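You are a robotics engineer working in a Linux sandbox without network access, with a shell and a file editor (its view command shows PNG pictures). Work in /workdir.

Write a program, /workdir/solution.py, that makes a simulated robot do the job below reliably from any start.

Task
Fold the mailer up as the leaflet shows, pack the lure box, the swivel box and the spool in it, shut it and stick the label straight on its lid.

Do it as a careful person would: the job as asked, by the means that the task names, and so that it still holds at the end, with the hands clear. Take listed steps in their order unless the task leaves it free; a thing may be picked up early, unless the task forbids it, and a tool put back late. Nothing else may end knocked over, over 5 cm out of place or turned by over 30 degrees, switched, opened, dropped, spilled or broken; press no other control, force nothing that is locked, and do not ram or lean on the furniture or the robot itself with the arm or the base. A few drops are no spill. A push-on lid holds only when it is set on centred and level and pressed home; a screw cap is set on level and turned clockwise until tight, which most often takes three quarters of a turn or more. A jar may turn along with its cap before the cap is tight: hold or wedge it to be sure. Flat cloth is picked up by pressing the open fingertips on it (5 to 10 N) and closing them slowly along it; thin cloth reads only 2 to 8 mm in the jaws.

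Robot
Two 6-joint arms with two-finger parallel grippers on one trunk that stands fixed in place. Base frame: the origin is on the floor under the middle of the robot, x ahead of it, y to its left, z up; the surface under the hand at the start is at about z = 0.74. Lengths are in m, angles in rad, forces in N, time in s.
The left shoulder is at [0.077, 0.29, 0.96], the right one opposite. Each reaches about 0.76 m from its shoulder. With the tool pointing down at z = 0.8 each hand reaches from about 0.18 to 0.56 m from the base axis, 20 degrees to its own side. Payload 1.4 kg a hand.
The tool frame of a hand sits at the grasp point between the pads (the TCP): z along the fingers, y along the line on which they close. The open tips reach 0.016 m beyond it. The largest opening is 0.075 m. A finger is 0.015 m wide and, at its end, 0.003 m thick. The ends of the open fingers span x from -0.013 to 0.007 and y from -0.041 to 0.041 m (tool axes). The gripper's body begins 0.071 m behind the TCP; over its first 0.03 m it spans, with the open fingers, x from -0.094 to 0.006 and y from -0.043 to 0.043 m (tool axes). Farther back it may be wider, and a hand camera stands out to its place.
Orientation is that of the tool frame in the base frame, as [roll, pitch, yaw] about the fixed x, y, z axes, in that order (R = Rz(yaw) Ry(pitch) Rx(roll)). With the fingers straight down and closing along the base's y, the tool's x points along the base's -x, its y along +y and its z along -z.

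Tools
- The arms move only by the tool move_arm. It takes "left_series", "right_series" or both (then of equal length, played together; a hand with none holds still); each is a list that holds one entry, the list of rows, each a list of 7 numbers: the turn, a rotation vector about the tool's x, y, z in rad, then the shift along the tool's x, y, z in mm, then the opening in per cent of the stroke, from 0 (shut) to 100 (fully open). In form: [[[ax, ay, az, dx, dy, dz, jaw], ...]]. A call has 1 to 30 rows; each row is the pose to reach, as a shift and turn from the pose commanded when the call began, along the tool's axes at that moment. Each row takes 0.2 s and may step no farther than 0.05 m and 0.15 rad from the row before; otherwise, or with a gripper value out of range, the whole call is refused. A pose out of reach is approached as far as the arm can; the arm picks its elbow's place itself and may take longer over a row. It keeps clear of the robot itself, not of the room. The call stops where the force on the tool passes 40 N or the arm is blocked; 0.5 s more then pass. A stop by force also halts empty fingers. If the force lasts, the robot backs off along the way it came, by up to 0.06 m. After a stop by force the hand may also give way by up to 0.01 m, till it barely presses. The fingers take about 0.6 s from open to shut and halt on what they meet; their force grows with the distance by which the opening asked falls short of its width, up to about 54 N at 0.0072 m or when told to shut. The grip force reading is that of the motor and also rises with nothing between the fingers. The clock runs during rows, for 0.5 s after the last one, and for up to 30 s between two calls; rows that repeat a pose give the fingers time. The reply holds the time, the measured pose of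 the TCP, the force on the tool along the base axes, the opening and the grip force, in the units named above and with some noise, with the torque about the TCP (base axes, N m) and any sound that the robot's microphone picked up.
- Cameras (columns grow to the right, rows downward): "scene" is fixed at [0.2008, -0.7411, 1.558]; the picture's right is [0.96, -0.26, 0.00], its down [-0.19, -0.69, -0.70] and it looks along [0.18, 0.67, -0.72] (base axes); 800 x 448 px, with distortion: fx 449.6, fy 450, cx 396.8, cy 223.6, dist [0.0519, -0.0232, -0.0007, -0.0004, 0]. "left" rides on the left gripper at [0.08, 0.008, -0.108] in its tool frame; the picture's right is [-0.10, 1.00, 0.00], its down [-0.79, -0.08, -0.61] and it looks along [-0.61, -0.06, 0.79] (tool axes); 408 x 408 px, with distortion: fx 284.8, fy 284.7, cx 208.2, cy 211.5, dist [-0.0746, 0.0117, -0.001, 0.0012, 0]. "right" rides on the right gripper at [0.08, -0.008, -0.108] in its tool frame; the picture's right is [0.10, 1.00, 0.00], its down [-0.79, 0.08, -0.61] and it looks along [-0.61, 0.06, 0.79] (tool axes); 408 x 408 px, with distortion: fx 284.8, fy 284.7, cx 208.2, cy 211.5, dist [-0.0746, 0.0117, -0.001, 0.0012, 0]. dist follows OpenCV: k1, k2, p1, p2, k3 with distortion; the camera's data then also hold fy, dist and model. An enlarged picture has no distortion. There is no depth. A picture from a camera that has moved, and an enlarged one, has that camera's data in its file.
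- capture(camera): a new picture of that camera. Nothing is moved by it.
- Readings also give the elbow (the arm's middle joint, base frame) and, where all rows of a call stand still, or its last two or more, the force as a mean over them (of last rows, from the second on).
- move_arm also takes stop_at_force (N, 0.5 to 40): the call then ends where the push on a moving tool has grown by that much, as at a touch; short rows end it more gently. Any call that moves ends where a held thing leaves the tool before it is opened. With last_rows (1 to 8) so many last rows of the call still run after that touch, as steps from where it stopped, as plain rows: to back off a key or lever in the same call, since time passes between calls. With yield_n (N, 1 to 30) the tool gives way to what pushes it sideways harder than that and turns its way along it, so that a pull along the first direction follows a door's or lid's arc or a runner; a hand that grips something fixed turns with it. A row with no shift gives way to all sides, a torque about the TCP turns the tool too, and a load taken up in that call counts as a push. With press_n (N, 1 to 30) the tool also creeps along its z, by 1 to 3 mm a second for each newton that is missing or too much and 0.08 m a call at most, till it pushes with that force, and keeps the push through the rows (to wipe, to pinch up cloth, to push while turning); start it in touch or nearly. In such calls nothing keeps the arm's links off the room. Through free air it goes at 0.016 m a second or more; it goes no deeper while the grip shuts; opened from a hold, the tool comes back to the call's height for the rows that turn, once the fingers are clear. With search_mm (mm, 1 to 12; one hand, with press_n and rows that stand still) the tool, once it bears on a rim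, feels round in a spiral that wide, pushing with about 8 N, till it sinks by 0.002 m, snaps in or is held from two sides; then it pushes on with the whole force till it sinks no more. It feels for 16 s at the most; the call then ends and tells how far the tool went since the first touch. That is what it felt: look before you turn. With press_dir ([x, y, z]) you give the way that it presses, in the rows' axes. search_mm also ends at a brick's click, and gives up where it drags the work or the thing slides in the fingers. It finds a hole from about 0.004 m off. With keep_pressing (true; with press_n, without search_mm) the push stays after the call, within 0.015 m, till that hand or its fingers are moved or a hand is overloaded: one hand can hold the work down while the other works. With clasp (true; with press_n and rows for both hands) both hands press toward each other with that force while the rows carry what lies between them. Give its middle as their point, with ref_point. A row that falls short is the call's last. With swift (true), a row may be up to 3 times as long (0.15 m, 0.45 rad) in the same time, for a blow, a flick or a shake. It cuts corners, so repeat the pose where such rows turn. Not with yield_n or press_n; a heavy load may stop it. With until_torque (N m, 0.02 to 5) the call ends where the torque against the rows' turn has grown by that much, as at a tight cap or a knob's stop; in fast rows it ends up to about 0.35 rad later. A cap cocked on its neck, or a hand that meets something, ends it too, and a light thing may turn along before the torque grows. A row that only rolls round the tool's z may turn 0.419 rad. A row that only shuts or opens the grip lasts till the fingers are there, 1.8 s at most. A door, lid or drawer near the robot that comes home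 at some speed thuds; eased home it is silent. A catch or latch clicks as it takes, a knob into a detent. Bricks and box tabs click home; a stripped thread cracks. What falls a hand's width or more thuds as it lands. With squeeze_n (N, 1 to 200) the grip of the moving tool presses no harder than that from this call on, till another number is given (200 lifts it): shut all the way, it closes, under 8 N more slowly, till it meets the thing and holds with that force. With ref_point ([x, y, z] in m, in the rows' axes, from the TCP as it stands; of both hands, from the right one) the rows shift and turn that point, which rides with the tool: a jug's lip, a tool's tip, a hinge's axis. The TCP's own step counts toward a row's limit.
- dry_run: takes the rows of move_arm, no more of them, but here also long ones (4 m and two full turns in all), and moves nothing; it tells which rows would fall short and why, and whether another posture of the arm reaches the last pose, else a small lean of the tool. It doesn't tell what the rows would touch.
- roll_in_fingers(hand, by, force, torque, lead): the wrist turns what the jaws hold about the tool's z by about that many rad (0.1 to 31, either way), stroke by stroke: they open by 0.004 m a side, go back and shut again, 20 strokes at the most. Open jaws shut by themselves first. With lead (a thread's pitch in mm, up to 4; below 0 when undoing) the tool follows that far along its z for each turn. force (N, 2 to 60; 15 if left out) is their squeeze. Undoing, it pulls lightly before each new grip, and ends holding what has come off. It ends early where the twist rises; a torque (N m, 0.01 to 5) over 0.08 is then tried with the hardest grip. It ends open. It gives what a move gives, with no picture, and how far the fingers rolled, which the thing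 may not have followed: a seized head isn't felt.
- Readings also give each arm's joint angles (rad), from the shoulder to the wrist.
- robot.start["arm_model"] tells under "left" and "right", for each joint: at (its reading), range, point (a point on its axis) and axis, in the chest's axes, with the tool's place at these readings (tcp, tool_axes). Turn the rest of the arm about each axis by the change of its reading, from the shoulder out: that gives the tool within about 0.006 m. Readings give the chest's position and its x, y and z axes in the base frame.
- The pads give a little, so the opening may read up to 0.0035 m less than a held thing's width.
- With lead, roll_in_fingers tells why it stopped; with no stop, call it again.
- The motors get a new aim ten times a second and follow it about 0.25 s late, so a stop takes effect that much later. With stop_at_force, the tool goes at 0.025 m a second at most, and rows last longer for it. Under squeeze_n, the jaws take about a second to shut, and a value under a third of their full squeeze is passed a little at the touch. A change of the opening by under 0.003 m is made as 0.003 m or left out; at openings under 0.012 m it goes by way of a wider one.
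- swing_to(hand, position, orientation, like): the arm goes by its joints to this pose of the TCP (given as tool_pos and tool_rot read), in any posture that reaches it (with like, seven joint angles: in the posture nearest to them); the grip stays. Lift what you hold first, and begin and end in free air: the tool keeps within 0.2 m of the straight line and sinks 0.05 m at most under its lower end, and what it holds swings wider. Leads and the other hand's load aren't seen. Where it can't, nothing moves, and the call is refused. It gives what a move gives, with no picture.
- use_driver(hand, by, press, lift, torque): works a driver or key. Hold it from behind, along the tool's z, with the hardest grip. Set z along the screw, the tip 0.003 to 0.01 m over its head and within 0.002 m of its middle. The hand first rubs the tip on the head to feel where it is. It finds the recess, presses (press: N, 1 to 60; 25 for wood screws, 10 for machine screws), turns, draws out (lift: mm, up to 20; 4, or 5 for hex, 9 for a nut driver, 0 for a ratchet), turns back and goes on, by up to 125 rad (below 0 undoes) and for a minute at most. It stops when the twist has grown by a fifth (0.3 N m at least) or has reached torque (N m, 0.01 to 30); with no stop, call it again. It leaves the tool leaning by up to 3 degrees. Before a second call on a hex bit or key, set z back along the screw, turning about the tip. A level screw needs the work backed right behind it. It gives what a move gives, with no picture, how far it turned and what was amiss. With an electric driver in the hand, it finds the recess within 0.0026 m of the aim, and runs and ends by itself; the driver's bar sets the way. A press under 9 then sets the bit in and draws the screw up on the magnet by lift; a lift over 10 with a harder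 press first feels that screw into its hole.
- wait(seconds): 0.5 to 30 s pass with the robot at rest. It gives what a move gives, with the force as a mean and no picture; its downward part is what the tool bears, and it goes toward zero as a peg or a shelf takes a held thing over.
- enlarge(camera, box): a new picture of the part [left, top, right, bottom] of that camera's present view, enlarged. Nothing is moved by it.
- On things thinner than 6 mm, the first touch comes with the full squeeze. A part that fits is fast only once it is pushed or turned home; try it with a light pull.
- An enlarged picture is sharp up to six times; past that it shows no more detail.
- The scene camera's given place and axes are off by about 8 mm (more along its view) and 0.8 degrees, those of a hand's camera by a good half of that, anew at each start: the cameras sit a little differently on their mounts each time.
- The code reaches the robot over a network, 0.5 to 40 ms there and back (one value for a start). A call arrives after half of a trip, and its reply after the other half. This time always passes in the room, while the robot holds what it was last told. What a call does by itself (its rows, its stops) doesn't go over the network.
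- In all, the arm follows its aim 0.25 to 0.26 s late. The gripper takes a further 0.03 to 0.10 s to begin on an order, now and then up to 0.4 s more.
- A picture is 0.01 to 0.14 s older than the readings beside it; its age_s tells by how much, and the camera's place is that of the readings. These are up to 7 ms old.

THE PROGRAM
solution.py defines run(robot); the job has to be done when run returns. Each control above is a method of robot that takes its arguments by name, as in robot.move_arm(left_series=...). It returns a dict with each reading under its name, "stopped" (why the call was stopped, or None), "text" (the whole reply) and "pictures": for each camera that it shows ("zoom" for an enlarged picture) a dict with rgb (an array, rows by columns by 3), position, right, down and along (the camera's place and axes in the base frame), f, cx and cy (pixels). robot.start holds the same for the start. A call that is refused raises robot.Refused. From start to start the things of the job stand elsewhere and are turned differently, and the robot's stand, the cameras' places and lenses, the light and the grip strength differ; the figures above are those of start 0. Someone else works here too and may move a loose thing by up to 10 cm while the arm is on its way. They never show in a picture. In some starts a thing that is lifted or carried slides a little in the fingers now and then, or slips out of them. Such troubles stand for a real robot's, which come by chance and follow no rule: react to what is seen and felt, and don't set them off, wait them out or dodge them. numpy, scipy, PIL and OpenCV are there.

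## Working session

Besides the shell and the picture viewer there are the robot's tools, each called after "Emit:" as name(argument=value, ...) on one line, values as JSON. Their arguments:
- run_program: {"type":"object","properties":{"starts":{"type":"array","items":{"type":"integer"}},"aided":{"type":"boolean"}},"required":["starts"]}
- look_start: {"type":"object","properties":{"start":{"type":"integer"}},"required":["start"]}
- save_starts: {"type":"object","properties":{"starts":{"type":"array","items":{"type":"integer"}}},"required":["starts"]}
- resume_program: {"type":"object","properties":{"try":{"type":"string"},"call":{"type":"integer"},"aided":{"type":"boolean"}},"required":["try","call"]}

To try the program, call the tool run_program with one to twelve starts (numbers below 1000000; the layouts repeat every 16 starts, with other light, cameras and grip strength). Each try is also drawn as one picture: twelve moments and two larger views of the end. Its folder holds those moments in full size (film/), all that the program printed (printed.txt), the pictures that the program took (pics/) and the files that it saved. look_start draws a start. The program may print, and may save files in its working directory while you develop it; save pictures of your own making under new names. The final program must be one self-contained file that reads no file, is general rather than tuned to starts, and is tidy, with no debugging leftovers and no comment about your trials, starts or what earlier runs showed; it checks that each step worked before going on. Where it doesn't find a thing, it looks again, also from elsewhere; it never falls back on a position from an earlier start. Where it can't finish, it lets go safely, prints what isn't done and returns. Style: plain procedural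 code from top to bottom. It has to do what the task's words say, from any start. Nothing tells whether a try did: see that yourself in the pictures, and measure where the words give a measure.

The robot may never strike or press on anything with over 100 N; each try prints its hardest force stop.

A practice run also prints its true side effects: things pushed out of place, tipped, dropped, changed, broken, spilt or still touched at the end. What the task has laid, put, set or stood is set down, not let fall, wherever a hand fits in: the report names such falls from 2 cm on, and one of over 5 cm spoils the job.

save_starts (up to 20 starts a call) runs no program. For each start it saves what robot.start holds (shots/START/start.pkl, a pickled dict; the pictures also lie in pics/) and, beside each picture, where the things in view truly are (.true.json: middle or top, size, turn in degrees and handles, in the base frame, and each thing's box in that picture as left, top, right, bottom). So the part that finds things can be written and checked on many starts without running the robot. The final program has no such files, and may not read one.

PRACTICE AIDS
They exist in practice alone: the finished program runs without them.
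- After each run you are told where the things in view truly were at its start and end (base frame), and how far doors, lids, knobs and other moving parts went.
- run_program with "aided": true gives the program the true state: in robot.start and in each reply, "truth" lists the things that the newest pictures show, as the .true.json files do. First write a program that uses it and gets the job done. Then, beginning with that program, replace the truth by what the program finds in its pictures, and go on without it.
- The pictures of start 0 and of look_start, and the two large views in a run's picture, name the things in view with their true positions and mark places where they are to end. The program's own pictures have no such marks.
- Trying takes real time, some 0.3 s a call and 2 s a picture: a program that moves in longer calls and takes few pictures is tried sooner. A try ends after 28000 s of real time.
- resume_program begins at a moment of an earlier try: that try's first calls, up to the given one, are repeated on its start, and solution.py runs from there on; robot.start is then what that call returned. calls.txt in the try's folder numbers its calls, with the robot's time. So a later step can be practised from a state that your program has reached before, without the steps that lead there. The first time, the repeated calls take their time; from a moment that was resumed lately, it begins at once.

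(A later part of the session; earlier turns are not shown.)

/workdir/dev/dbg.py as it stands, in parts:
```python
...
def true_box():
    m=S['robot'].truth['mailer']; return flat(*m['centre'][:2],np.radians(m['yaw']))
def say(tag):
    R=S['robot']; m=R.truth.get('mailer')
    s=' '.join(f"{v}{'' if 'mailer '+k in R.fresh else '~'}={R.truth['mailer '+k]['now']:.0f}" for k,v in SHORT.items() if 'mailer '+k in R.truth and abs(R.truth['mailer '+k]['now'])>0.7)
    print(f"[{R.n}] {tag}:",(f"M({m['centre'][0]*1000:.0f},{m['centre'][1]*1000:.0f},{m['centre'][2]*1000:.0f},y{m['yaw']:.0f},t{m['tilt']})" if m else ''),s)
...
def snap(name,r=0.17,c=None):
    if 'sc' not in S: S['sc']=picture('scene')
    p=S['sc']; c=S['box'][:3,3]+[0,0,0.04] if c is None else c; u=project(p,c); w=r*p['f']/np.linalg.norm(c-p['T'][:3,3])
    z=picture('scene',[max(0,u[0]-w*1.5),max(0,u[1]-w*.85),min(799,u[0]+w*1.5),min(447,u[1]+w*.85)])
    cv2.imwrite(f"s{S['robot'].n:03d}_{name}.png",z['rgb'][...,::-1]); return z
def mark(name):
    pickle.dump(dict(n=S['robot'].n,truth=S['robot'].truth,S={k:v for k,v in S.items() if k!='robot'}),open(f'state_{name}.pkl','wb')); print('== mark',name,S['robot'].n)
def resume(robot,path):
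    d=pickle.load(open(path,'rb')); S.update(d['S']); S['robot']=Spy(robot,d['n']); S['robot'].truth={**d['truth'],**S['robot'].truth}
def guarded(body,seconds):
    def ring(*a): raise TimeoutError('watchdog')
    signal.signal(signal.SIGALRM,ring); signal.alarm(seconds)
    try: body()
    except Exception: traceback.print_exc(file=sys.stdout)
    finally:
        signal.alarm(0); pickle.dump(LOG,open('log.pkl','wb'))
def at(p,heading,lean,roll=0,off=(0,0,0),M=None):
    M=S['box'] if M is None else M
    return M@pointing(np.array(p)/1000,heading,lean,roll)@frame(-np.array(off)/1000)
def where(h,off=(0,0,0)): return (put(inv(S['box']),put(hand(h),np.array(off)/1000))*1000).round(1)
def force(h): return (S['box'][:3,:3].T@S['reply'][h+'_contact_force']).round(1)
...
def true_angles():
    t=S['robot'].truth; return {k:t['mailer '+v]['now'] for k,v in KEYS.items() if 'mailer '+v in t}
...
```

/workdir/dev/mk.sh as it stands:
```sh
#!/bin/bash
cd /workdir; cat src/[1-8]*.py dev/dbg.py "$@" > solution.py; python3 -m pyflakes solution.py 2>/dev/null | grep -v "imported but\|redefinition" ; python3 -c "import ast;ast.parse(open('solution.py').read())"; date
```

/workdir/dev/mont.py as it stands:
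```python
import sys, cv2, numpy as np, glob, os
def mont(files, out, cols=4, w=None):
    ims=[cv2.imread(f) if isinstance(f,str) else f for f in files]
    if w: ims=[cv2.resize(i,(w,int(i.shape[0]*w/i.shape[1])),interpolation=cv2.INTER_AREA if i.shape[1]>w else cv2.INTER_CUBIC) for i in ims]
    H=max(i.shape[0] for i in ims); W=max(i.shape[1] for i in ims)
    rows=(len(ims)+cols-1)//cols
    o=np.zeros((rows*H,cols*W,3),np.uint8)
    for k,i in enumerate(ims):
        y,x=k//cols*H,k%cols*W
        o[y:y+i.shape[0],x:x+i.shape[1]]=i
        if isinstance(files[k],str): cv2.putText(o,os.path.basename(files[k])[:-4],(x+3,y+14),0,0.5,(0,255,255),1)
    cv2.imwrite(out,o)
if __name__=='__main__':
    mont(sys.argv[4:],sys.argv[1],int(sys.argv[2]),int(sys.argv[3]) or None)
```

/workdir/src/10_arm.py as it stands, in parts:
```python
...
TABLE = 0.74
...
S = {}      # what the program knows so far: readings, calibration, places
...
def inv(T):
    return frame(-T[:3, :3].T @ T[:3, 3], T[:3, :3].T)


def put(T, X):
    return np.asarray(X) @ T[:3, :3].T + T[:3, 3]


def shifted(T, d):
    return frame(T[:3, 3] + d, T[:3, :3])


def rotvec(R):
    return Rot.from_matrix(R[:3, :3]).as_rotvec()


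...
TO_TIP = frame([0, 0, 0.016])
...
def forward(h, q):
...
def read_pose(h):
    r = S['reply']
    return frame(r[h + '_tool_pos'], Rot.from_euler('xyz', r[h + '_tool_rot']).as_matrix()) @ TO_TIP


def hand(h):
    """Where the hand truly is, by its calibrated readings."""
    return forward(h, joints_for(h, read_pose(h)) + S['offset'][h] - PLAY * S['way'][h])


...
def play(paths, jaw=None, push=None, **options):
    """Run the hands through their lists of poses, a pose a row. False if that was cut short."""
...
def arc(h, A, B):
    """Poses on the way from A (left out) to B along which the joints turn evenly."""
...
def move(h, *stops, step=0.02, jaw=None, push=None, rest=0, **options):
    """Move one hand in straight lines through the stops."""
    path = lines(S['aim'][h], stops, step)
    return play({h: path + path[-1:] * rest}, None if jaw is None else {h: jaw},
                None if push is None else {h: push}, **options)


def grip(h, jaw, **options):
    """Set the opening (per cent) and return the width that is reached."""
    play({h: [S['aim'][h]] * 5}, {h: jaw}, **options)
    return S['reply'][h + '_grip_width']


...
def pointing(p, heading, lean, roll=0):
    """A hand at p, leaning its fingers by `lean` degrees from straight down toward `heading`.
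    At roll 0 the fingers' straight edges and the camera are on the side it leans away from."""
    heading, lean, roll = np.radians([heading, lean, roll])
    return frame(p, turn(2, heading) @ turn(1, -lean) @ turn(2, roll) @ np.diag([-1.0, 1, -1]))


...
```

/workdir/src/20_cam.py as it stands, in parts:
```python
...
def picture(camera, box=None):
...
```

```bash
cd /workdir; cat >> dev/dbg.py <<'E'
def dry(paths):
    ser={}
    for h,p in paths.items():
        st=TO_TIP@inv(forward(h,S['order'][h])); 
        ser[h+'_series']=[[[*map(float,rotvec(D)),*map(float,1000*D[:3,3]),float(S['jaw'][h])] for D in [st@T@inv(TO_TIP) for T in p]]]
    return S['robot'].r.dry_run(**ser)['text']
E
cat > dev/e11.py <<'E'
import re
def run(robot):
    def body():
        resume(robot,'/workdir/runs/010_start0/state_cal.pkl')
        def first(t):
            m=re.search(r'row (\d+): ([^;)]*)',t); return (int(m.group(1)),m.group(2)[:40]) if m else None
        n=0
        for y in (0.0,0.1,0.2,0.3):
            out=[]
            for hd,lean,roll in ((0,0,0),(0,0,90),(0,0,-90),(0,20,90),(0,20,-90),(-90,45,90),(-90,45,0)):
                xs=np.arange(0.36,0.08,-0.01)
                p=[pointing([0.36,y,0.85],hd,lean,roll)]+[pointing([x,y,0.73],hd,lean,roll) for x in xs]
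                t=dry({'left':p}); f=first(t)
                if n<1: print(t); n+=1
                out.append(f'{(hd,lean,roll)}: '+('ok' if not f else f'{xs[max(0,f[0]-2)]:.2f} r{f[0]} {f[1]}'))
            print('y',y,out)
        for name,l,r in (('vert cam back',(0,0,0),(0,0,0)),('cam out',(-90,0,0),(90,0,0)),('lean15 camback',(-90,15,90),(90,15,-90)),('lean30 camback',(-90,30,90),(90,30,-90)),('lean45 camback',(-90,45,90),(90,45,-90)),('lean15 camout',(-90,15,0),(90,15,0)),('lean30 camout',(-90,30,0),(90,30,0)),('0/45',(0,0,0),(90,45,-90)),('0/70',(0,0,0),(90,70,-90))):
            ds=np.arange(0.14,-0.0,-0.005)
            p={'left':[pointing([0.36,0.25,0.85],*l)]+[pointing([0.36,d,0.76],*l) for d in ds],'right':[pointing([0.36,-0.25,0.85],*r)]+[pointing([0.36,-d,0.76],*r) for d in ds]}
            f=first(dry(p)); print(name,'ok' if not f else f'{2*ds[max(0,f[0]-2)]:.3f} r{f[0]} {f[1]}')
    guarded(body,300)
E
dev/mk.sh dev/e11.py
```

```text
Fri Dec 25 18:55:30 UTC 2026
```

Emit:
resume_program(try="010_start0", call=36)

```text
start 0: the program ran to its end; ended at 73 s after 37 calls; force stops 0; side effects: none; picture: runs/015_start0/film.png
truly, at the start (base frame, m): mailer middle [0.403, -0.021, 0.741], turned -100.0 degrees; lure box middle [0.64, 0.154, 0.748], turned 14.0 degrees; mailer inside top [0.407, -0.022, 0.743], turned -100.0 degrees; swivel box middle [0.357, 0.381, 0.748], turned -87.0 degrees; spool middle [0.608, 0.283, 0.748], turned -90.0 degrees; label middle [0.443, -0.424, 0.815], turned -69.0 degrees; mailer left front ear middle [0.34, 0.102, 0.741], turned to -0.0 degrees (shut 90.0, open 0.0); mailer right front ear middle [0.303, -0.116, 0.741], turned to -0.0 degrees (shut 90.0, open 0.0); mailer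 front wall middle [0.32, -0.007, 0.741], turned to -0.0 degrees (shut 90.0, open 0.0); mailer left outer wall middle [0.425, 0.107, 0.741], turned to -0.0 degrees (shut 90.0, open 0.0); mailer left wall top middle [0.432, 0.147, 0.741], turned to 0.0 degrees (shut 90.0, open 0.0); mailer left inner wall middle [0.438, 0.185, 0.741], turned to 0.0 degrees (shut 90.0, open 0.0); mailer right outer wall middle [0.381, -0.149, 0.741], turned to -0.0 degrees (shut 90.0, open 0.0); mailer right wall top middle [0.374, -0.188, 0.741], turned to 0.0 degrees (shut 90.0, open 0.0); mailer right inner wall middle [0.368, -0.227, 0.741], turned to 0.0 degrees (shut 90.0, open 0.0); mailer left back ear middle [0.503, 0.074, 0.741], turned to 0.0 degrees (shut 90.0, open 0.0)
truly, at the end (base frame, m): mailer middle [0.403, -0.021, 0.741], turned -100.0 degrees; lure box middle [0.64, 0.154, 0.748], turned 14.0 degrees; mailer inside top [0.407, -0.022, 0.743], turned -100.0 degrees; swivel box middle [0.357, 0.381, 0.748], turned -87.0 degrees; spool middle [0.608, 0.283, 0.748], turned -90.0 degrees; label middle [0.443, -0.424, 0.815], turned -69.0 degrees; label feeder middle [0.49, -0.406, 0.777], turned -69.0 degrees; mailer right inner wall middle [0.368, -0.227, 0.741], turned to 0.0 degrees (shut 90.0, open 0.0); mailer right wall top middle [0.374, -0.188, 0.741], turned to 0.0 degrees (shut 90.0, open 0.0); mailer right outer wall middle [0.381, -0.149, 0.741], turned to -0.0 degrees (shut 90.0, open 0.0); mailer left inner wall middle [0.438, 0.185, 0.741], turned to 0.0 degrees (shut 90.0, open 0.0); mailer right front ear middle [0.303, -0.116, 0.741], turned to -0.0 degrees (shut 90.0, open 0.0); mailer left wall top middle [0.432, 0.147, 0.741], turned to 0.0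 degrees (shut 90.0, open 0.0); mailer left front ear middle [0.34, 0.102, 0.741], turned to -0.0 degrees (shut 90.0, open 0.0); mailer right back ear middle [0.465, -0.144, 0.741], turned to 0.0 degrees (shut 90.0, open 0.0); mailer left outer wall middle [0.425, 0.107, 0.741], turned to -0.0 degrees (shut 90.0, open 0.0)
truly, parts that move: mailer left front ear turns from 90 (shut) to 0 (open) degrees: -0 at the start, -0 to -0 on the way, -0 at the end; mailer right front ear turns from 90 (shut) to 0 (open) degrees: -0 at the start, -0 to -0 on the way, -0 at the end; mailer front wall turns from 90 (shut) to 0 (open) degrees: -0 at the start, -0 to -0 on the way, -0 at the end; mailer left outer wall turns from 90 (shut) to 0 (open) degrees: -0 at the start, -0 to -0 on the way, -0 at the end; mailer left wall top turns from 90 (shut) to 0 (open) degrees: 0 at the start, 0 to 0 on the way, 0 at the end; mailer left inner wall turns from 90 (shut) to 0 (open) degrees: 0 at the start, 0 to 0 on the way, 0 at the end; mailer right outer wall turns from 90 (shut) to 0 (open) degrees: -0 at the start, -0 to -0 on the way, -0 at the end; mailer right wall top turns from 90 (shut) to 0 (open) degrees: 0 at the start, 0 to 0 on the way, 0 at the end
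left hand would fall short: row 13, 14, 15, 16, 17, 18, 19, 20, 21, 22, 23, 24, 25, 26, 27, 28, 29 (row 13: the arm would meet the robot's body; short by 0.007 m and 0.0 rad; no clear posture reaches the last pose from here)
y 0.0 ["(0, 0, 0): 0.25 r13 the arm would meet the robot's body", '(0, 0, 90): 0.36 r1 joint 6 at its end (1 is at the shoulder', "(0, 0, -90): 0.22 r16 the arm would meet the robot's body", '(0, 20, 90): 0.36 r1 joint 6 at its end (1 is at the shoulder', "(0, 20, -90): 0.23 r15 the arm would meet the robot's body", "(-90, 45, 90): 0.26 r12 the arm would meet the robot's body", "(-90, 45, 0): 0.22 r16 the arm would meet the robot's body"]
y 0.1 ["(0, 0, 0): 0.25 r13 the arm would meet the robot's body", '(0, 0, 90): 0.34 r4 joint 6 at its end (1 is at the shoulder', "(0, 0, -90): 0.22 r16 the arm would meet the robot's body", '(0, 20, 90): 0.36 r1 joint 6 at its end (1 is at the shoulder', "(0, 20, -90): 0.23 r15 the arm would meet the robot's body", "(-90, 45, 90): 0.26 r12 the arm would meet the robot's body", "(-90, 45, 0): 0.22 r16 the arm would meet the robot's body"]
y 0.2 ["(0, 0, 0): 0.25 r13 the arm would meet the robot's body", "(0, 0, 90): 0.22 r16 the arm would meet the robot's body", "(0, 0, -90): 0.22 r16 the arm would meet the robot's body", "(0, 20, 90): 0.23 r15 the arm would meet the robot's body", "(0, 20, -90): 0.23 r15 the arm would meet the robot's body", "(-90, 45, 90): 0.26 r12 the arm would meet the robot's body", "(-90, 45, 0): 0.22 r16 the arm would meet the robot's body"]
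y 0.3 ["(0, 0, 0): 0.25 r13 the arm would meet the robot's body", "(0, 0, 90): 0.22 r16 the arm would meet the robot's body", "(0, 0, -90): 0.22 r16 the arm would meet the robot's body", '(0, 20, 90): 0.23 r15 joint 3 at its end (1 is at the shoulder', '(0, 20, -90): 0.23 r15 joint 3 at its end (1 is at the shoulder', "(-90, 45, 90): 0.26 r12 the arm would meet the robot's body", '(-90, 45, 0): 0.30 r8 joint 6 at its end (1 is at the shoulder']
vert cam back ok
cam out ok
lean15 camback ok
lean30 camback ok
lean45 camback ok
lean15 camout ok
lean30 camout ok
0/45 ok
0/70 ok
```

```bash
cd /workdir; cat > dev/e12.py <<'E'
import re
def run(robot):
    def body():
        resume(robot,'/workdir/runs/010_start0/state_cal.pkl')
        def first(t):
            m=re.search(r'row (\d+): ([^;)]*)',t); return (int(m.group(1)),m.group(2)[-12:]) if m else None
        rec=[]
        for r in ((0,0,0),(90,30,-90),(90,15,0)):
            Tr=pointing([0.36,0,0.80],*r)
            play({'right':arc('right',S['aim']['right'],Tr)+[Tr]},{'right':0,'left':0})
            out=[]
            for l in ((0,0,0),(-90,0,0),(-90,15,90),(-90,30,90),(-90,45,90),(-90,30,0),(-90,70,90)):
                ds=np.arange(0.2,-0.07,-0.01)
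                p=[pointing([0.36,0.28,0.85],*l)]+[pointing([0.36,d,0.80],*l) for d in ds]
                f=first(dry({'left':p})); out.append(f'{l}:'+('ok' if not f else f'{ds[max(0,f[0]-2)]:.2f} {f[1]}'))
                rec.append((read_pose('right'),p,f))
            print(r,out)
        pickle.dump(rec,open('probe.pkl','wb'))
        R=S['box'][:3,:3]
        move('right',at([0,40,40],120,15,-30),at([0,40,4],120,15,-30)); move('right',S['aim']['right'],push=[0,0,-6],rest=2); print(where('right'))
        move('right',at([0,0,4],120,15,-30),step=0.005,rest=1); print(where('right'),force('right')); picture('right'); say('drag')
        move('right',at([0,0,40],120,15,-30),push=[0,0,0])
        picture('right'); say('drag'); S['box']=shifted(true_box(),[-0.003,-0.003,0])
        H=at([155,-10,4],180,25,-90)
        move('right',shifted(H,[0,0,0.04]),H); move('right',H,push=[0,0,-6],rest=2)
        L=lambda p:at(p,90,22,-90)
        play({'left':arc('left',S['aim']['left'],L([-40,-135,40]))})
        move('left',L([-40,-135,-14]),L([-40,-112,-12]),step=0.008)
        def P(t,r=58): t=np.radians(t); return L([-40,-47.5-r*np.cos(t)-4*np.sin(t),1.5+r*np.sin(t)])
        def ang(): picture('left'); a=true_angles(); return a['front'],S['robot'].truth['mailer']['tilt']
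        a=-10
        for t in (30,60,90,120,145):
            move('left',*[P(u) for u in np.arange(a,t+1,5)],rest=1); h=ang()
            a=max(-5,min(t-60,h[0]-80))
            move('left',*[P(u) for u in np.arange(t,a-1,-7)],rest=1); print(t,'held',h,'free',ang())
            if t==90: snap('wall')
        snap('wall'); S['robot'].wait(seconds=25); print('later',ang()); say('end')
        mark('wall')
    guarded(body,400)
E
dev/mk.sh dev/e12.py
```

```text
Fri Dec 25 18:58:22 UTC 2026
```

Emit:
resume_program(try="010_start0", call=36, aided=true)

```text
start 0: the program ran to its end; ended at 173 s after 61 calls; force stops 0; side effects: tackle mailer front is still touched; tackle mailer right side is still touched; picture: runs/016_start0/film.png
truly, at the start (base frame, m): mailer middle [0.403, -0.021, 0.741], turned -100.0 degrees; lure box middle [0.64, 0.154, 0.748], turned 14.0 degrees; mailer inside top [0.407, -0.022, 0.743], turned -100.0 degrees; swivel box middle [0.357, 0.381, 0.748], turned -87.0 degrees; spool middle [0.608, 0.283, 0.748], turned -90.0 degrees; label middle [0.443, -0.424, 0.815], turned -69.0 degrees; mailer left front ear middle [0.34, 0.102, 0.741], turned to -0.0 degrees (shut 90.0, open 0.0); mailer right front ear middle [0.303, -0.116, 0.741], turned to -0.0 degrees (shut 90.0, open 0.0); mailer front wall middle [0.32, -0.007, 0.741], turned to -0.0 degrees (shut 90.0, open 0.0); mailer left outer wall middle [0.425, 0.107, 0.741], turned to -0.0 degrees (shut 90.0, open 0.0); mailer left wall top middle [0.432, 0.147, 0.741], turned to 0.0 degrees (shut 90.0, open 0.0); mailer left inner wall middle [0.438, 0.185, 0.741], turned to 0.0 degrees (shut 90.0, open 0.0); mailer right outer wall middle [0.381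, -0.149, 0.741], turned to -0.0 degrees (shut 90.0, open 0.0); mailer right wall top middle [0.374, -0.188, 0.741], turned to 0.0 degrees (shut 90.0, open 0.0); mailer right inner wall middle [0.368, -0.227, 0.741], turned to 0.0 degrees (shut 90.0, open 0.0); mailer left back ear middle [0.503, 0.074, 0.741], turned to 0.0 degrees (shut 90.0, open 0.0)
truly, at the end (base frame, m): mailer middle [0.388, -0.017, 0.741], turned -100.0 degrees; lure box middle [0.64, 0.154, 0.748], turned 14.0 degrees; mailer inside top [0.392, -0.017, 0.743], turned -100.0 degrees; spool middle [0.608, 0.283, 0.748], turned -90.0 degrees; label middle [0.443, -0.424, 0.815], turned -69.0 degrees; mailer right wall top middle [0.358, -0.184, 0.741], turned to 0.5 degrees (shut 90.0, open 0.0); mailer right outer wall middle [0.365, -0.145, 0.741], turned to -0.0 degrees (shut 90.0, open 0.0); mailer right inner wall middle [0.351, -0.222, 0.742], turned to -0.0 degrees (shut 90.0, open 0.0); mailer front wall middle [0.305, -0.002, 0.741], turned to -0.0 degrees (shut 90.0, open 0.0); mailer left front ear middle [0.326, 0.107, 0.742], turned to 0.0 degrees (shut 90.0, open 0.0); mailer right front ear middle [0.287, -0.111, 0.741], turned to 0.0 degrees (shut 90.0, open 0.0); mailer right back ear middle [0.449, -0.14, 0.742], turned to 0.0 degrees (shut 90.0, open 0.0); mailer left outer wall middle [0.411, 0.111, 0.742], turned to 0.0 degrees (shut 90.0, open 0.0); mailer right lid wing middle [0.531, -0.152, 0.741], turned to 0.0 degrees (shut 90.0, open 0.0); mailer back wall middle [0.471, -0.032, 0.741], turned to -0.0 degrees (shut 90.0, open 0.0); mailer left back ear middle [0.488, 0.078, 0.742], turned to 0.0 degrees (shut 90.0, open 0.0)
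truly, parts that move: mailer left front ear turns from 90 (shut) to 0 (open) degrees: -0 at the start, -0 to -0 on the way, 0 at the end; mailer right front ear turns from 90 (shut) to 0 (open) degrees: -0 at the start, -0 to -0 on the way, 0 at the end; mailer front wall turns from 90 (shut) to 0 (open) degrees: -0 at the start, -0 to 0.1 on the way, -0 at the end; mailer left outer wall turns from 90 (shut) to 0 (open) degrees: -0 at the start, -0 to -0 on the way, 0 at the end; mailer left wall top turns from 90 (shut) to 0 (open) degrees: 0 at the start, 0 to 0 on the way, -0 at the end; mailer left inner wall turns from 90 (shut) to 0 (open) degrees: 0 at the start, 0 to 0 on the way, 0 at the end; mailer right outer wall turns from 90 (shut) to 0 (open) degrees: -0 at the start, -0 to -0 on the way, -0 at the end; mailer right wall top turns from 90 (shut) to 0 (open) degrees: 0 at the start, 0 to 0.5 on the way, 0.5 at the end
(0, 0, 0) ['(0, 0, 0):0.15 he other arm', '(-90, 0, 0):0.20 he other arm', '(-90, 15, 90):0.10 he other arm', '(-90, 30, 90):0.05 he other arm', '(-90, 45, 90):0.02 he other arm', '(-90, 30, 0):0.10 he other arm', '(-90, 70, 90):ok']
(90, 30, -90) ['(0, 0, 0):0.06 he other arm', '(-90, 0, 0):0.08 he other arm', '(-90, 15, 90):0.01 he other arm', '(-90, 30, 90):-0.03 he other arm', '(-90, 45, 90):ok', '(-90, 30, 0):-0.01 he other arm', '(-90, 70, 90):ok']
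(90, 15, 0) ['(0, 0, 0):0.13 he other arm', '(-90, 0, 0):0.19 he other arm', '(-90, 15, 90):0.08 he other arm', '(-90, 30, 90):0.04 he other arm', '(-90, 45, 90):-0.00 he other arm', '(-90, 30, 0):0.09 he other arm', '(-90, 70, 90):-0.06 he other arm']
[ 5.4 34.8  3.7]
[ 1.3 13.9  5.2] [-3.2  4.6  3.1]
[43] drag: M(389,-17,741,y-100,t0) 
[45] drag: M(388,-17,741,y-100,t0) 
  ! 48 None ["left hand out of reach, approached as far as the arm can: row 23 (row 23: the arm would meet the robot's body; short by 0.01 m and 0.052 rad)"]
30 held (0.1, 0) free (-0.0, 0)
60 held (0.0, 0) free (-0.0, 0)
90 held (0.0, 0) free (-0.0, 0)
120 held (0.0, 0) free (-0.0, 0)
145 held (0.0, 0) free (-0.0, 0)
later (-0.0, 0)
[76] end: M(388,-17,741,y-100,t0) 
== mark wall 76
```

```bash
cd /workdir; cp runs/016_start0/probe.pkl dev/probe1.pkl; cat > dev/e12.py <<'E'
def run(robot):
    def body():
        resume(robot,'/workdir/runs/010_start0/state_cal.pkl')
        R=S['box'][:3,:3]
        T=at([0,40,40],120,15,-30); play({'right':arc('right',S['aim']['right'],T)},{'right':0,'left':0})
        move('right',at([0,40,4],120,15,-30)); move('right',S['aim']['right'],push=[0,0,-3],rest=2); print(where('right'))
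        for y in (20,0,-5):
            move('right',at([0,y,4],120,15,-30),step=0.005,rest=1); print(where('right'),force('right'),end=' '); picture('right'); say('drag')
        move('right',at([0,0,40],120,15,-30),push=[0,0,0])
        picture('right'); say('drag'); S['box']=shifted(true_box(),[-0.003,-0.003,0])
        H=at([155,20,4],180,25,-90)
        move('right',shifted(H,[0,0,0.04]),H); move('right',H,push=[0,0,-6],rest=2)
        L=lambda p:at(p,100,15,-90)
        play({'left':arc('left',S['aim']['left'],L([-30,-60,70]))})
        move('left',L([-30,-131,30]),L([-30,-131,-14]),L([-30,-116,-12]),step=0.008); print(hand('left')[:3,3],where('left'))
        def P(t,r=62): t=np.radians(t); return L([-30,-47.5-r*np.cos(t)-4*np.sin(t),1.5+r*np.sin(t)])
        def ang(): picture('left'); a=true_angles(); return a['front'],S['robot'].truth['mailer']['tilt']
        a=-5
        for t in (30,60,90,120,145):
            move('left',*[P(u) for u in np.arange(a,t+1,5)],rest=1); h=ang()
            a=max(-5,min(t-60,h[0]-80))
            move('left',*[P(u) for u in np.arange(t,a-1,-7)],rest=1); print(t,'held',h,'free',ang())
            if t==90: snap('wall')
            if h[0]<5: return
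        snap('wall'); S['robot'].wait(seconds=25); print('later',ang()); say('end')
        mark('wall')
    guarded(body,400)
E
dev/mk.sh dev/e12.py
```

```text
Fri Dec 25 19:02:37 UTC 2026
```

Emit:
resume_program(try="010_start0", call=36, aided=true)

```text
start 0: the program ran to its end; ended at 103 s after 19 calls; force stops 0; side effects: tackle mailer front is still touched; tackle mailer right side is still touched; picture: runs/017_start0/film.png
truly, at the start (base frame, m): mailer middle [0.403, -0.021, 0.741], turned -100.0 degrees; lure box middle [0.64, 0.154, 0.748], turned 14.0 degrees; mailer inside top [0.407, -0.022, 0.743], turned -100.0 degrees; swivel box middle [0.357, 0.381, 0.748], turned -87.0 degrees; spool middle [0.608, 0.283, 0.748], turned -90.0 degrees; label middle [0.443, -0.424, 0.815], turned -69.0 degrees; mailer left front ear middle [0.34, 0.102, 0.741], turned to -0.0 degrees (shut 90.0, open 0.0); mailer right front ear middle [0.303, -0.116, 0.741], turned to -0.0 degrees (shut 90.0, open 0.0); mailer front wall middle [0.32, -0.007, 0.741], turned to -0.0 degrees (shut 90.0, open 0.0); mailer left outer wall middle [0.425, 0.107, 0.741], turned to -0.0 degrees (shut 90.0, open 0.0); mailer left wall top middle [0.432, 0.147, 0.741], turned to 0.0 degrees (shut 90.0, open 0.0); mailer left inner wall middle [0.438, 0.185, 0.741], turned to 0.0 degrees (shut 90.0, open 0.0); mailer right outer wall middle [0.381, -0.149, 0.741], turned to -0.0 degrees (shut 90.0, open 0.0); mailer right wall top middle [0.374, -0.188, 0.741], turned to 0.0 degrees (shut 90.0, open 0.0); mailer right inner wall middle [0.368, -0.227, 0.741], turned to 0.0 degrees (shut 90.0, open 0.0); mailer left back ear middle [0.503, 0.074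, 0.741], turned to 0.0 degrees (shut 90.0, open 0.0)
truly, at the end (base frame, m): mailer middle [0.39, -0.017, 0.742], turned -101.0 degrees; lure box middle [0.64, 0.154, 0.748], turned 14.0 degrees; mailer inside top [0.394, -0.018, 0.743], turned -101.0 degrees; spool middle [0.608, 0.283, 0.748], turned -90.0 degrees; label middle [0.443, -0.424, 0.815], turned -69.0 degrees; mailer right wall top middle [0.358, -0.184, 0.741], turned to 0.4 degrees (shut 90.0, open 0.0); mailer right outer wall middle [0.366, -0.145, 0.741], turned to -0.0 degrees (shut 90.0, open 0.0); mailer front wall middle [0.308, -0.001, 0.742], turned to -0.1 degrees (shut 90.0, open 0.0); mailer right inner wall middle [0.351, -0.222, 0.742], turned to -0.0 degrees (shut 90.0, open 0.0); mailer right back ear middle [0.451, -0.141, 0.742], turned to 0.3 degrees (shut 90.0, open 0.0); mailer left front ear middle [0.33, 0.107, 0.742], turned to 0.0 degrees (shut 90.0, open 0.0); mailer right front ear middle [0.289, -0.11, 0.742], turned to 0.0 degrees (shut 90.0, open 0.0); mailer right lid wing middle [0.532, -0.154, 0.742], turned to 0.3 degrees (shut 90.0, open 0.0); mailer left outer wall middle [0.415, 0.111, 0.742], turned to 0.0 degrees (shut 90.0, open 0.0); mailer back wall middle [0.473, -0.033, 0.741], turned to 0.0 degrees (shut 90.0, open 0.0); mailer lid middle [0.554, -0.048, 0.742], turned to 0.0 degrees (shut 90.0, open 0.0)
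truly, parts that move: mailer left front ear turns from 90 (shut) to 0 (open) degrees: -0 at the start, -0 to -0 on the way, 0 at the end; mailer right front ear turns from 90 (shut) to 0 (open) degrees: -0 at the start, -0 to -0 on the way, 0 at the end; mailer front wall turns from 90 (shut) to 0 (open) degrees: -0 at the start, -0.1 to 1.2 on the way, -0.1 at the end; mailer left outer wall turns from 90 (shut) to 0 (open) degrees: -0 at the start, -0 to -0 on the way, 0 at the end; mailer left wall top turns from 90 (shut) to 0 (open) degrees: 0 at the start, 0 to 0 on the way, -0 at the end; mailer left inner wall turns from 90 (shut) to 0 (open) degrees: 0 at the start, 0 to 0 on the way, -0 at the end; mailer right outer wall turns from 90 (shut) to 0 (open) degrees: -0 at the start, -0 to -0 on the way, -0 at the end; mailer right wall top turns from 90 (shut) to 0 (open) degrees: 0 at the start, 0 to 0.4 on the way, 0.4 at the end
[ 1.4 34.7  4.9]
[-0.2 29.2  5.6] [-2.7  4.   1. ] [41] drag: M(401,-20,741,y-100,t0) 
[-0.4  8.8  5.8] [-2.9  4.   0.6] [43] drag: M(390,-17,741,y-100,t0) 
[-0.2  5.3  5.7] [-3.7  4.   0.8] [45] drag: M(388,-17,741,y-100,t0) 
[47] drag: M(388,-17,741,y-100,t0) 
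[0.271 0.033 0.727] [ -32.1 -121.1  -13.3]
30 held (1.2, 0) free (-0.1, 0)
```

```bash
cd /workdir; ls runs/017_start0/pics runs/017_start0/film | tr '\n' ' '; python3 dev/mont.py v/m.png 3 408 $(ls runs/017_start0/pics/*.png | tail -6)
```

```text
runs/017_start0/film: 00_72s.png 01_72s.png 02_72s.png 03_78s.png 04_83s.png 05_83s.png 06_89s.png 07_89s.png 08_94s.png 09_101s.png 10_101s.png 11_103s.png  runs/017_start0/pics: 049_scene.json 049_scene.png 055_right.json 055_right.png 058_right.json 058_right.png 060_right.json 060_right.png 062_right.json 062_right.png 071_left.json 071_left.png 073_left.json 073_left.png 
```

View /workdir/v/m.png

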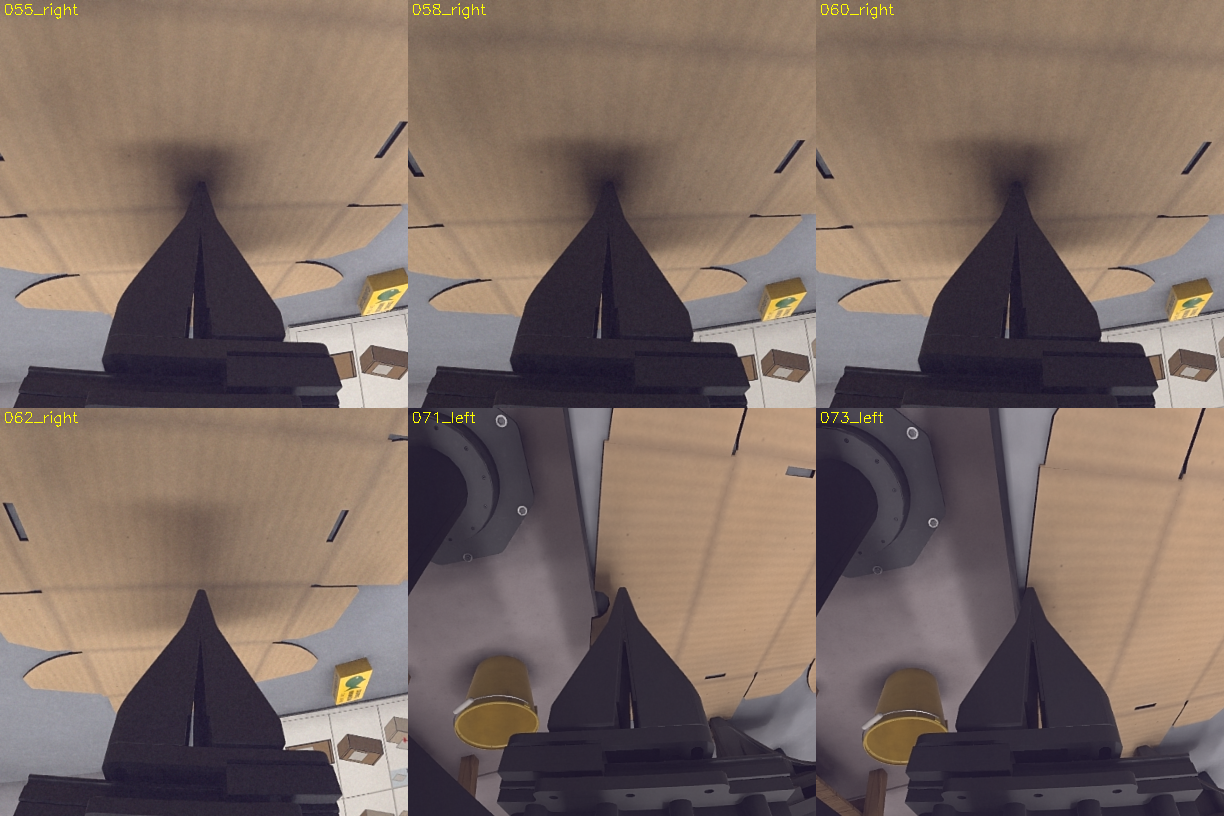

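View /workdir/runs/017_start0/film.png

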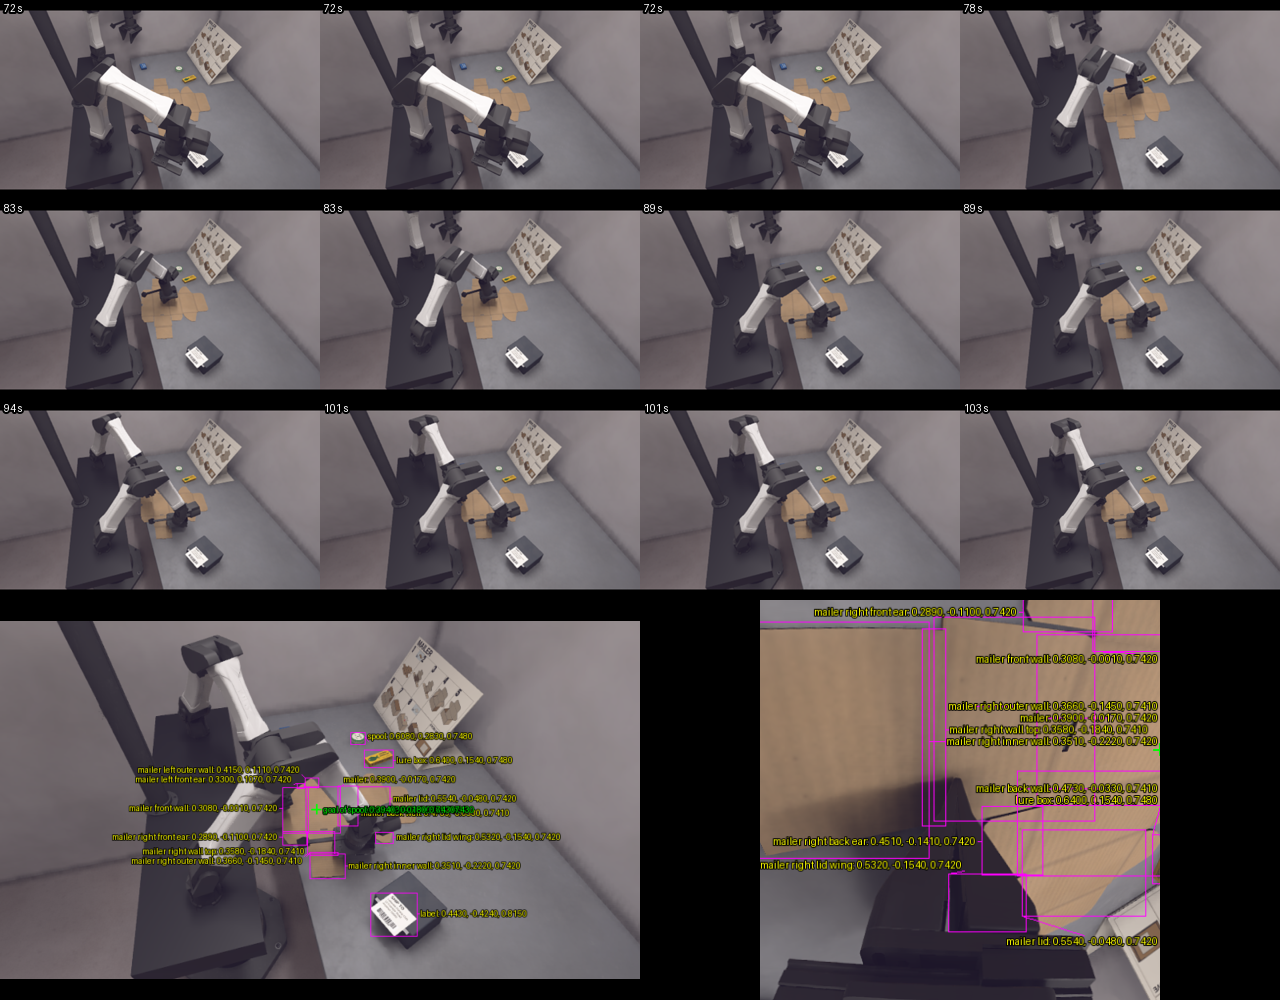

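```bash
cd /workdir; cat > dev/e13.py <<'E'
def run(robot):
    def body():
        resume(robot,'/workdir/runs/010_start0/state_cal.pkl')
        h='right'
        play({h:arc(h,S['aim'][h],pointing([0.39,-0.06,0.8],0,0))})
        for jaw,hd,lean,roll,F,z in ((100,0,0,0,3,3),(100,0,0,0,8,3),(0,0,0,0,4,3),(0,0,25,0,4,5),(0,90,25,-90,4,4),(0,180,12,180,4,4)):
            P=lambda x,y,z:pointing([x,y,TABLE+z/1000],hd,lean,roll)
            move(h,P(0.39,-0.06,25),jaw=jaw,rest=3); move(h,P(0.39,-0.06,z)); move(h,S['aim'][h],push=[0,0,-F],rest=2)
            out=[]
            for x,y in ((0.35,-0.06),(0.40,-0.06),(0.39,-0.02),(0.39,-0.07)):
                picture(h) if not out else 0
                a,b=hand(h)[:3,3],true_box()
                c=put(inv(b),a)
                move(h,P(x,y,z),step=0.006,rest=1)
                a2=hand(h)[:3,3]; out.append(f"moved {np.linalg.norm((a2-a)[:2])*1000:.0f} slip {np.linalg.norm((put(inv(true_box()),a2)-c)[:2])*1000:.0f} lag {np.linalg.norm(a2[:2]-[x,y])*1000:.0f} z {(a2[2]-TABLE)*1000:.1f}"+('' if 'mailer' in S['robot'].fresh else '?'))
            print(jaw,hd,lean,roll,F,' | '.join(out))
            move(h,shifted(S['aim'][h],[0,0,0.02]),push=[0,0,0])
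    guarded(body,400)
E
dev/mk.sh dev/e13.py
```

```text
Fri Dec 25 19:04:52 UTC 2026
```

Emit:
resume_program(try="010_start0", call=36, aided=true)

```text
start 0: the program ran to its end; ended at 163 s after 55 calls; force stops 0; side effects: none; picture: runs/018_start0/film.png
truly, at the start (base frame, m): mailer middle [0.403, -0.021, 0.741], turned -100.0 degrees; lure box middle [0.64, 0.154, 0.748], turned 14.0 degrees; mailer inside top [0.407, -0.022, 0.743], turned -100.0 degrees; swivel box middle [0.357, 0.381, 0.748], turned -87.0 degrees; spool middle [0.608, 0.283, 0.748], turned -90.0 degrees; label middle [0.443, -0.424, 0.815], turned -69.0 degrees; mailer left front ear middle [0.34, 0.102, 0.741], turned to -0.0 degrees (shut 90.0, open 0.0); mailer right front ear middle [0.303, -0.116, 0.741], turned to -0.0 degrees (shut 90.0, open 0.0); mailer front wall middle [0.32, -0.007, 0.741], turned to -0.0 degrees (shut 90.0, open 0.0); mailer left outer wall middle [0.425, 0.107, 0.741], turned to -0.0 degrees (shut 90.0, open 0.0); mailer left wall top middle [0.432, 0.147, 0.741], turned to 0.0 degrees (shut 90.0, open 0.0); mailer left inner wall middle [0.438, 0.185, 0.741], turned to 0.0 degrees (shut 90.0, open 0.0); mailer right outer wall middle [0.381, -0.149, 0.741], turned to -0.0 degrees (shut 90.0, open 0.0); mailer right wall top middle [0.374, -0.188, 0.741], turned to 0.0 degrees (shut 90.0, open 0.0); mailer right inner wall middle [0.368, -0.227, 0.741], turned to 0.0 degrees (shut 90.0, open 0.0); mailer left back ear middle [0.503, 0.074, 0.741], turned to 0.0 degrees (shut 90.0, open 0.0)
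truly, at the end (base frame, m): mailer middle [0.433, 0.002, 0.742], turned -101.0 degrees; lure box middle [0.64, 0.154, 0.748], turned 14.0 degrees; mailer inside top [0.437, 0.002, 0.743], turned -101.0 degrees; swivel box middle [0.357, 0.381, 0.748], turned -87.0 degrees; spool middle [0.608, 0.283, 0.748], turned -90.0 degrees; label middle [0.443, -0.424, 0.815], turned -69.0 degrees; mailer right outer wall middle [0.409, -0.126, 0.742], turned to 0.0 degrees (shut 90.0, open 0.0); mailer right front ear middle [0.331, -0.092, 0.742], turned to 0.0 degrees (shut 90.0, open 0.0); mailer front wall middle [0.35, 0.018, 0.742], turned to 0.1 degrees (shut 90.0, open 0.0); mailer right wall top middle [0.402, -0.165, 0.742], turned to 0.0 degrees (shut 90.0, open 0.0); mailer right back ear middle [0.493, -0.122, 0.742], turned to 0.1 degrees (shut 90.0, open 0.0); mailer back wall middle [0.515, -0.013, 0.741], turned to -0.0 degrees (shut 90.0, open 0.0); mailer right inner wall middle [0.395, -0.203, 0.742], turned to -0.0 degrees (shut 90.0, open 0.0); mailer left front ear middle [0.372, 0.126, 0.742], turned to 0.0 degrees (shut 90.0, open 0.0); mailer right lid wing middle [0.575, -0.134, 0.742], turned to 0.0 degrees (shut 90.0, open 0.0); mailer left outer wall middle [0.456, 0.13, 0.741], turned to -0.0 degrees (shut 90.0, open 0.0)
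truly, parts that move: mailer left front ear turns from 90 (shut) to 0 (open) degrees: -0 at the start, -0 to -0 on the way, 0 at the end; mailer right front ear turns from 90 (shut) to 0 (open) degrees: -0 at the start, -0 to -0 on the way, 0 at the end; mailer front wall turns from 90 (shut) to 0 (open) degrees: -0 at the start, -0 to 0.1 on the way, 0.1 at the end; mailer left outer wall turns from 90 (shut) to 0 (open) degrees: -0 at the start, -0 to 0.2 on the way, -0 at the end; mailer left wall top turns from 90 (shut) to 0 (open) degrees: 0 at the start, 0 to 0 on the way, -0 at the end; mailer left inner wall turns from 90 (shut) to 0 (open) degrees: 0 at the start, 0 to 0 on the way, -0 at the end; mailer right outer wall turns from 90 (shut) to 0 (open) degrees: -0 at the start, -0 to 0.1 on the way, 0 at the end; mailer right wall top turns from 90 (shut) to 0 (open) degrees: 0 at the start, 0 to 0 on the way, 0 at the end
100 0 0 0 3 moved 26 slip 17 lag 11 z 4.4 | moved 28 slip 12 lag 11 z 3.6 | moved 32 slip 10 lag 9 z 5.0 | moved 36 slip 19 lag 6 z 4.1
100 0 0 0 8 moved 10 slip 5 lag 24 z 3.9 | moved 6 slip 6 lag 21 z 3.2 | moved 14 slip 5 lag 29 z 6.5 | moved 13 slip 7 lag 11 z 3.8
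0 0 0 0 4 moved 21 slip 11 lag 13 z 4.0 | moved 22 slip 7 lag 16 z 3.3 | moved 26 slip 7 lag 17 z 3.8 | moved 25 slip 11 lag 8 z 3.7
0 0 25 0 4 moved 30 slip 17 lag 8 z 6.4 | moved 19 slip 5 lag 23 z 4.8 | moved 12 slip 6 lag 31 z 5.8 | moved 10 slip 5 lag 13 z 5.7
0 90 25 -90 4 moved 26 slip 8 lag 12 z 3.9 | moved 19 slip 6 lag 19 z 2.8 | moved 31 slip 6 lag 11 z 3.3 | moved 33 slip 13 lag 6 z 3.4
0 180 12 180 4 moved 25 slip 11 lag 15 z 5.4 | moved 24 slip 9 lag 13 z 5.0 | moved 31 slip 9 lag 12 z 5.6 | moved 29 slip 12 lag 11 z 5.1
```

```bash
cd /workdir; cat > dev/e10.py <<'E'
def run(robot):
    def body():
        resume(robot,'/workdir/runs/010_start0/state_lift.pkl')
        R=S['box'][:3,:3]; lean=10
        O,T,I,E=('outer',-1),('top',-1),('inner',-1),('front ear',-1)
        def ang(): 
            picture('left'); a=true_angles(); return [a.get(k) for k in (O,T,I,E,'front')]
        def go(*p,push=None,step=0.015,w=37.5,**k): move('left',*[at(q,0,lean,90,(0,w,0)) for q in p],step=step,rest=2,push=push,**k)
        w=lambda:(0,S['reply']['left_grip_width']*500,0)
        def swing(x,r,y,a0,a1,F,d=5):
            th=np.radians(np.arange(a0,a1+0.1,d))
            play({'left':[at([x-r*np.cos(t),y,z0+r*np.sin(t)],0,lean,90,(0,29.5,0)) for t in th]},push={'left':[R@[F*np.cos(t),0,-F*np.sin(t)] for t in th]})
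            print('  held',a1,ang(),where('left',w()),force('left'))
        move('right',at([20,0,20],120,15,-30),at([75,0,20],150,25,-60),at([75,0,4],150,25,-60),push=[0,0,0]); move('right',S['aim']['right'],push=[0,0,-8],rest=2)
        for x,r,y in ((-170,74.2,-25),(-90,43.2,-85)):
            e=x-r
            go([e-6,y,20],[e-6,y,8],jaw=100); print(where('left',w())); go([e-6,y,-1.5],step=0.003); print('down',where('left',w()),force('left'))
            grip('left',79); print('closed',where('left',w()),force('left'),S['reply']['left_grip_width']); picture('left')
            z0=where('left',w())[2]
            go([e,y,z0],w=29.5,push=R@[3,0,0]); print('pushed',where('left',w()),force('left'))
            swing(x,r,y,0,8,3,2); swing(x,r,y,8,32,3,4)
            for a in (32,62): swing(x,r,y,a,a+30,3)
            go([x-30,y,r+20],push=[0,0,0],w=29.5); print('free',ang())
            go([x-30,y,120],[-145,-85,120])
        snap('curl',0.2,put(S['box'],[-0.12,0,0.04])); S['robot'].wait(seconds=20); print('later',ang())
        mark('curl')
    guarded(body,500)
E
dev/mk.sh dev/e10.py
```

```text
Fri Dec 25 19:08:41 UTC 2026
```

Emit:
resume_program(try="010_start0", call=59, aided=true)

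```text
start 0: the program ran to its end; ended at 155 s after 37 calls; force stops 0; side effects: tackle mailer is still touched; picture: runs/019_start0/film.png
truly, at the start (base frame, m): mailer middle [0.403, -0.021, 0.741], turned -100.0 degrees; lure box middle [0.64, 0.154, 0.748], turned 14.0 degrees; mailer inside top [0.407, -0.022, 0.743], turned -100.0 degrees; swivel box middle [0.357, 0.381, 0.748], turned -87.0 degrees; spool middle [0.608, 0.283, 0.748], turned -90.0 degrees; label middle [0.443, -0.424, 0.815], turned -69.0 degrees; mailer left front ear middle [0.34, 0.102, 0.741], turned to -0.0 degrees (shut 90.0, open 0.0); mailer right front ear middle [0.303, -0.116, 0.741], turned to -0.0 degrees (shut 90.0, open 0.0); mailer front wall middle [0.32, -0.007, 0.741], turned to -0.0 degrees (shut 90.0, open 0.0); mailer left outer wall middle [0.425, 0.107, 0.741], turned to -0.0 degrees (shut 90.0, open 0.0); mailer left wall top middle [0.432, 0.147, 0.741], turned to 0.0 degrees (shut 90.0, open 0.0); mailer left inner wall middle [0.438, 0.185, 0.741], turned to 0.0 degrees (shut 90.0, open 0.0); mailer right outer wall middle [0.381, -0.149, 0.741], turned to -0.0 degrees (shut 90.0, open 0.0); mailer right wall top middle [0.374, -0.188, 0.741], turned to 0.0 degrees (shut 90.0, open 0.0); mailer right inner wall middle [0.368, -0.227, 0.741], turned to 0.0 degrees (shut 90.0, open 0.0); mailer left back ear middle [0.503, 0.074, 0.741], turned to 0.0 degrees (shut 90.0, open 0.0)
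truly, at the end (base frame, m): mailer middle [0.403, -0.021, 0.741], turned -100.0 degrees; lure box middle [0.64, 0.154, 0.748], turned 14.0 degrees; mailer inside top [0.407, -0.021, 0.743], turned -100.0 degrees; spool middle [0.608, 0.283, 0.748], turned -90.0 degrees; label middle [0.443, -0.424, 0.815], turned -69.0 degrees; mailer right outer wall middle [0.381, -0.149, 0.742], turned to 0.1 degrees (shut 90.0, open 0.0); mailer right front ear middle [0.303, -0.116, 0.742], turned to 0.0 degrees (shut 90.0, open 0.0); mailer right wall top middle [0.374, -0.188, 0.742], turned to -0.0 degrees (shut 90.0, open 0.0); mailer right back ear middle [0.465, -0.144, 0.742], turned to 0.1 degrees (shut 90.0, open 0.0); mailer front wall middle [0.32, -0.007, 0.742], turned to 0.9 degrees (shut 90.0, open 0.0); mailer back wall middle [0.486, -0.035, 0.742], turned to 0.0 degrees (shut 90.0, open 0.0); mailer right inner wall middle [0.368, -0.226, 0.742], turned to -0.0 degrees (shut 90.0, open 0.0); mailer left front ear middle [0.34, 0.102, 0.742], turned to -0.1 degrees (shut 90.0, open 0.0); mailer left outer wall middle [0.425, 0.107, 0.742], turned to 0.0 degrees (shut 90.0, open 0.0); mailer right lid wing middle [0.547, -0.155, 0.742], turned to 0.1 degrees (shut 90.0, open 0.0); mailer left wall top middle [0.431, 0.146, 0.743], turned to 25.2 degrees (shut 90.0, open 0.0)
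truly, parts that move: mailer left front ear turns from 90 (shut) to 0 (open) degrees: -0 at the start, -0.1 to 5.7 on the way, -0.1 at the end; mailer right front ear turns from 90 (shut) to 0 (open) degrees: -0 at the start, -0 to -0 on the way, 0 at the end; mailer front wall turns from 90 (shut) to 0 (open) degrees: -0 at the start, -0 to 0.9 on the way, 0.9 at the end; mailer left outer wall turns from 90 (shut) to 0 (open) degrees: -0 at the start, -0 to 6.9 on the way, 0 at the end; mailer left wall top turns from 90 (shut) to 0 (open) degrees: 0 at the start, 0 to 58.9 on the way, 25.2 at the end; mailer left inner wall turns from 90 (shut) to 0 (open) degrees: 0 at the start, 0 to 17.4 on the way, 3 at the end; mailer right outer wall turns from 90 (shut) to 0 (open) degrees: -0 at the start, -0 to 0.1 on the way, 0.1 at the end; mailer right wall top turns from 90 (shut) to 0 (open) degrees: 0 at the start, 0 to 0 on the way, -0 at the end
[-250.7  -28.1    5.5]
down [-250.8  -26.3   -0.3] [0.1 0.7 3.6]
closed [-243.5  -26.4   -0.5] [-0.7  1.6  3.6] 0.0589
pushed [-242.8  -26.7   -0.5] [-2.6  0.5  5.1]
  held 8 [2.3, 1.1, 0.9, 0.0, 0.0] [-242.5  -27.2    7.3] [-2.4 -0.2 -2.5]
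  held 32 [6.9, 7.5, 7.0, 0.0, 0.0] [-237.1  -26.8   35. ] [-4.  -0.4 -2.7]
  held 62 [3.5, 29.6, 17.1, 0.0, 0.0] [-216.1  -26.4   61.2] [-2.3 -0.1 -1.1]
  held 92 [-0.0, 58.9, 17.4, 0.0, 0.0] [-186.1  -26.6   72.3] [-4.4 -3.2  5.2]
free [0.0, 25.2, 3.0, 0.0, 0.0]
[-140.7  -86.2    5.3]
down [-140.3  -85.8   -0.1] [-0.4  0.8  5.1]
closed [-133.1  -85.5   -0. ] [-0.6  0.7  6. ] 0.0589
pushed [-131.7  -84.7    0.8] [-2.8 -1.2 -2.4]
  held 8 [0.0, 25.2, 3.0, 5.7, 0.1] [-131.7  -85.1    3.9] [-2.2 -1.3 -3.7]
  held 32 [0.0, 25.2, 3.0, -0.1, 0.9] [-121.4  -81.    20.2] [-1.5 -0.1 -1.8]
  held 62 [0.0, 25.2, 3.0, -0.1, 0.9] [-107.7  -84.    33.3] [-1.7 -0.2 -2. ]
  held 92 [0.0, 25.2, 3.0, -0.1, 0.9] [-94.5 -86.9  36.9] [-2.5 -4.7  0.9]
free [0.0, 25.2, 3.0, -0.1, 0.9]
later [0.0, 25.2, 3.0, -0.1, 0.9]
== mark curl 96
```

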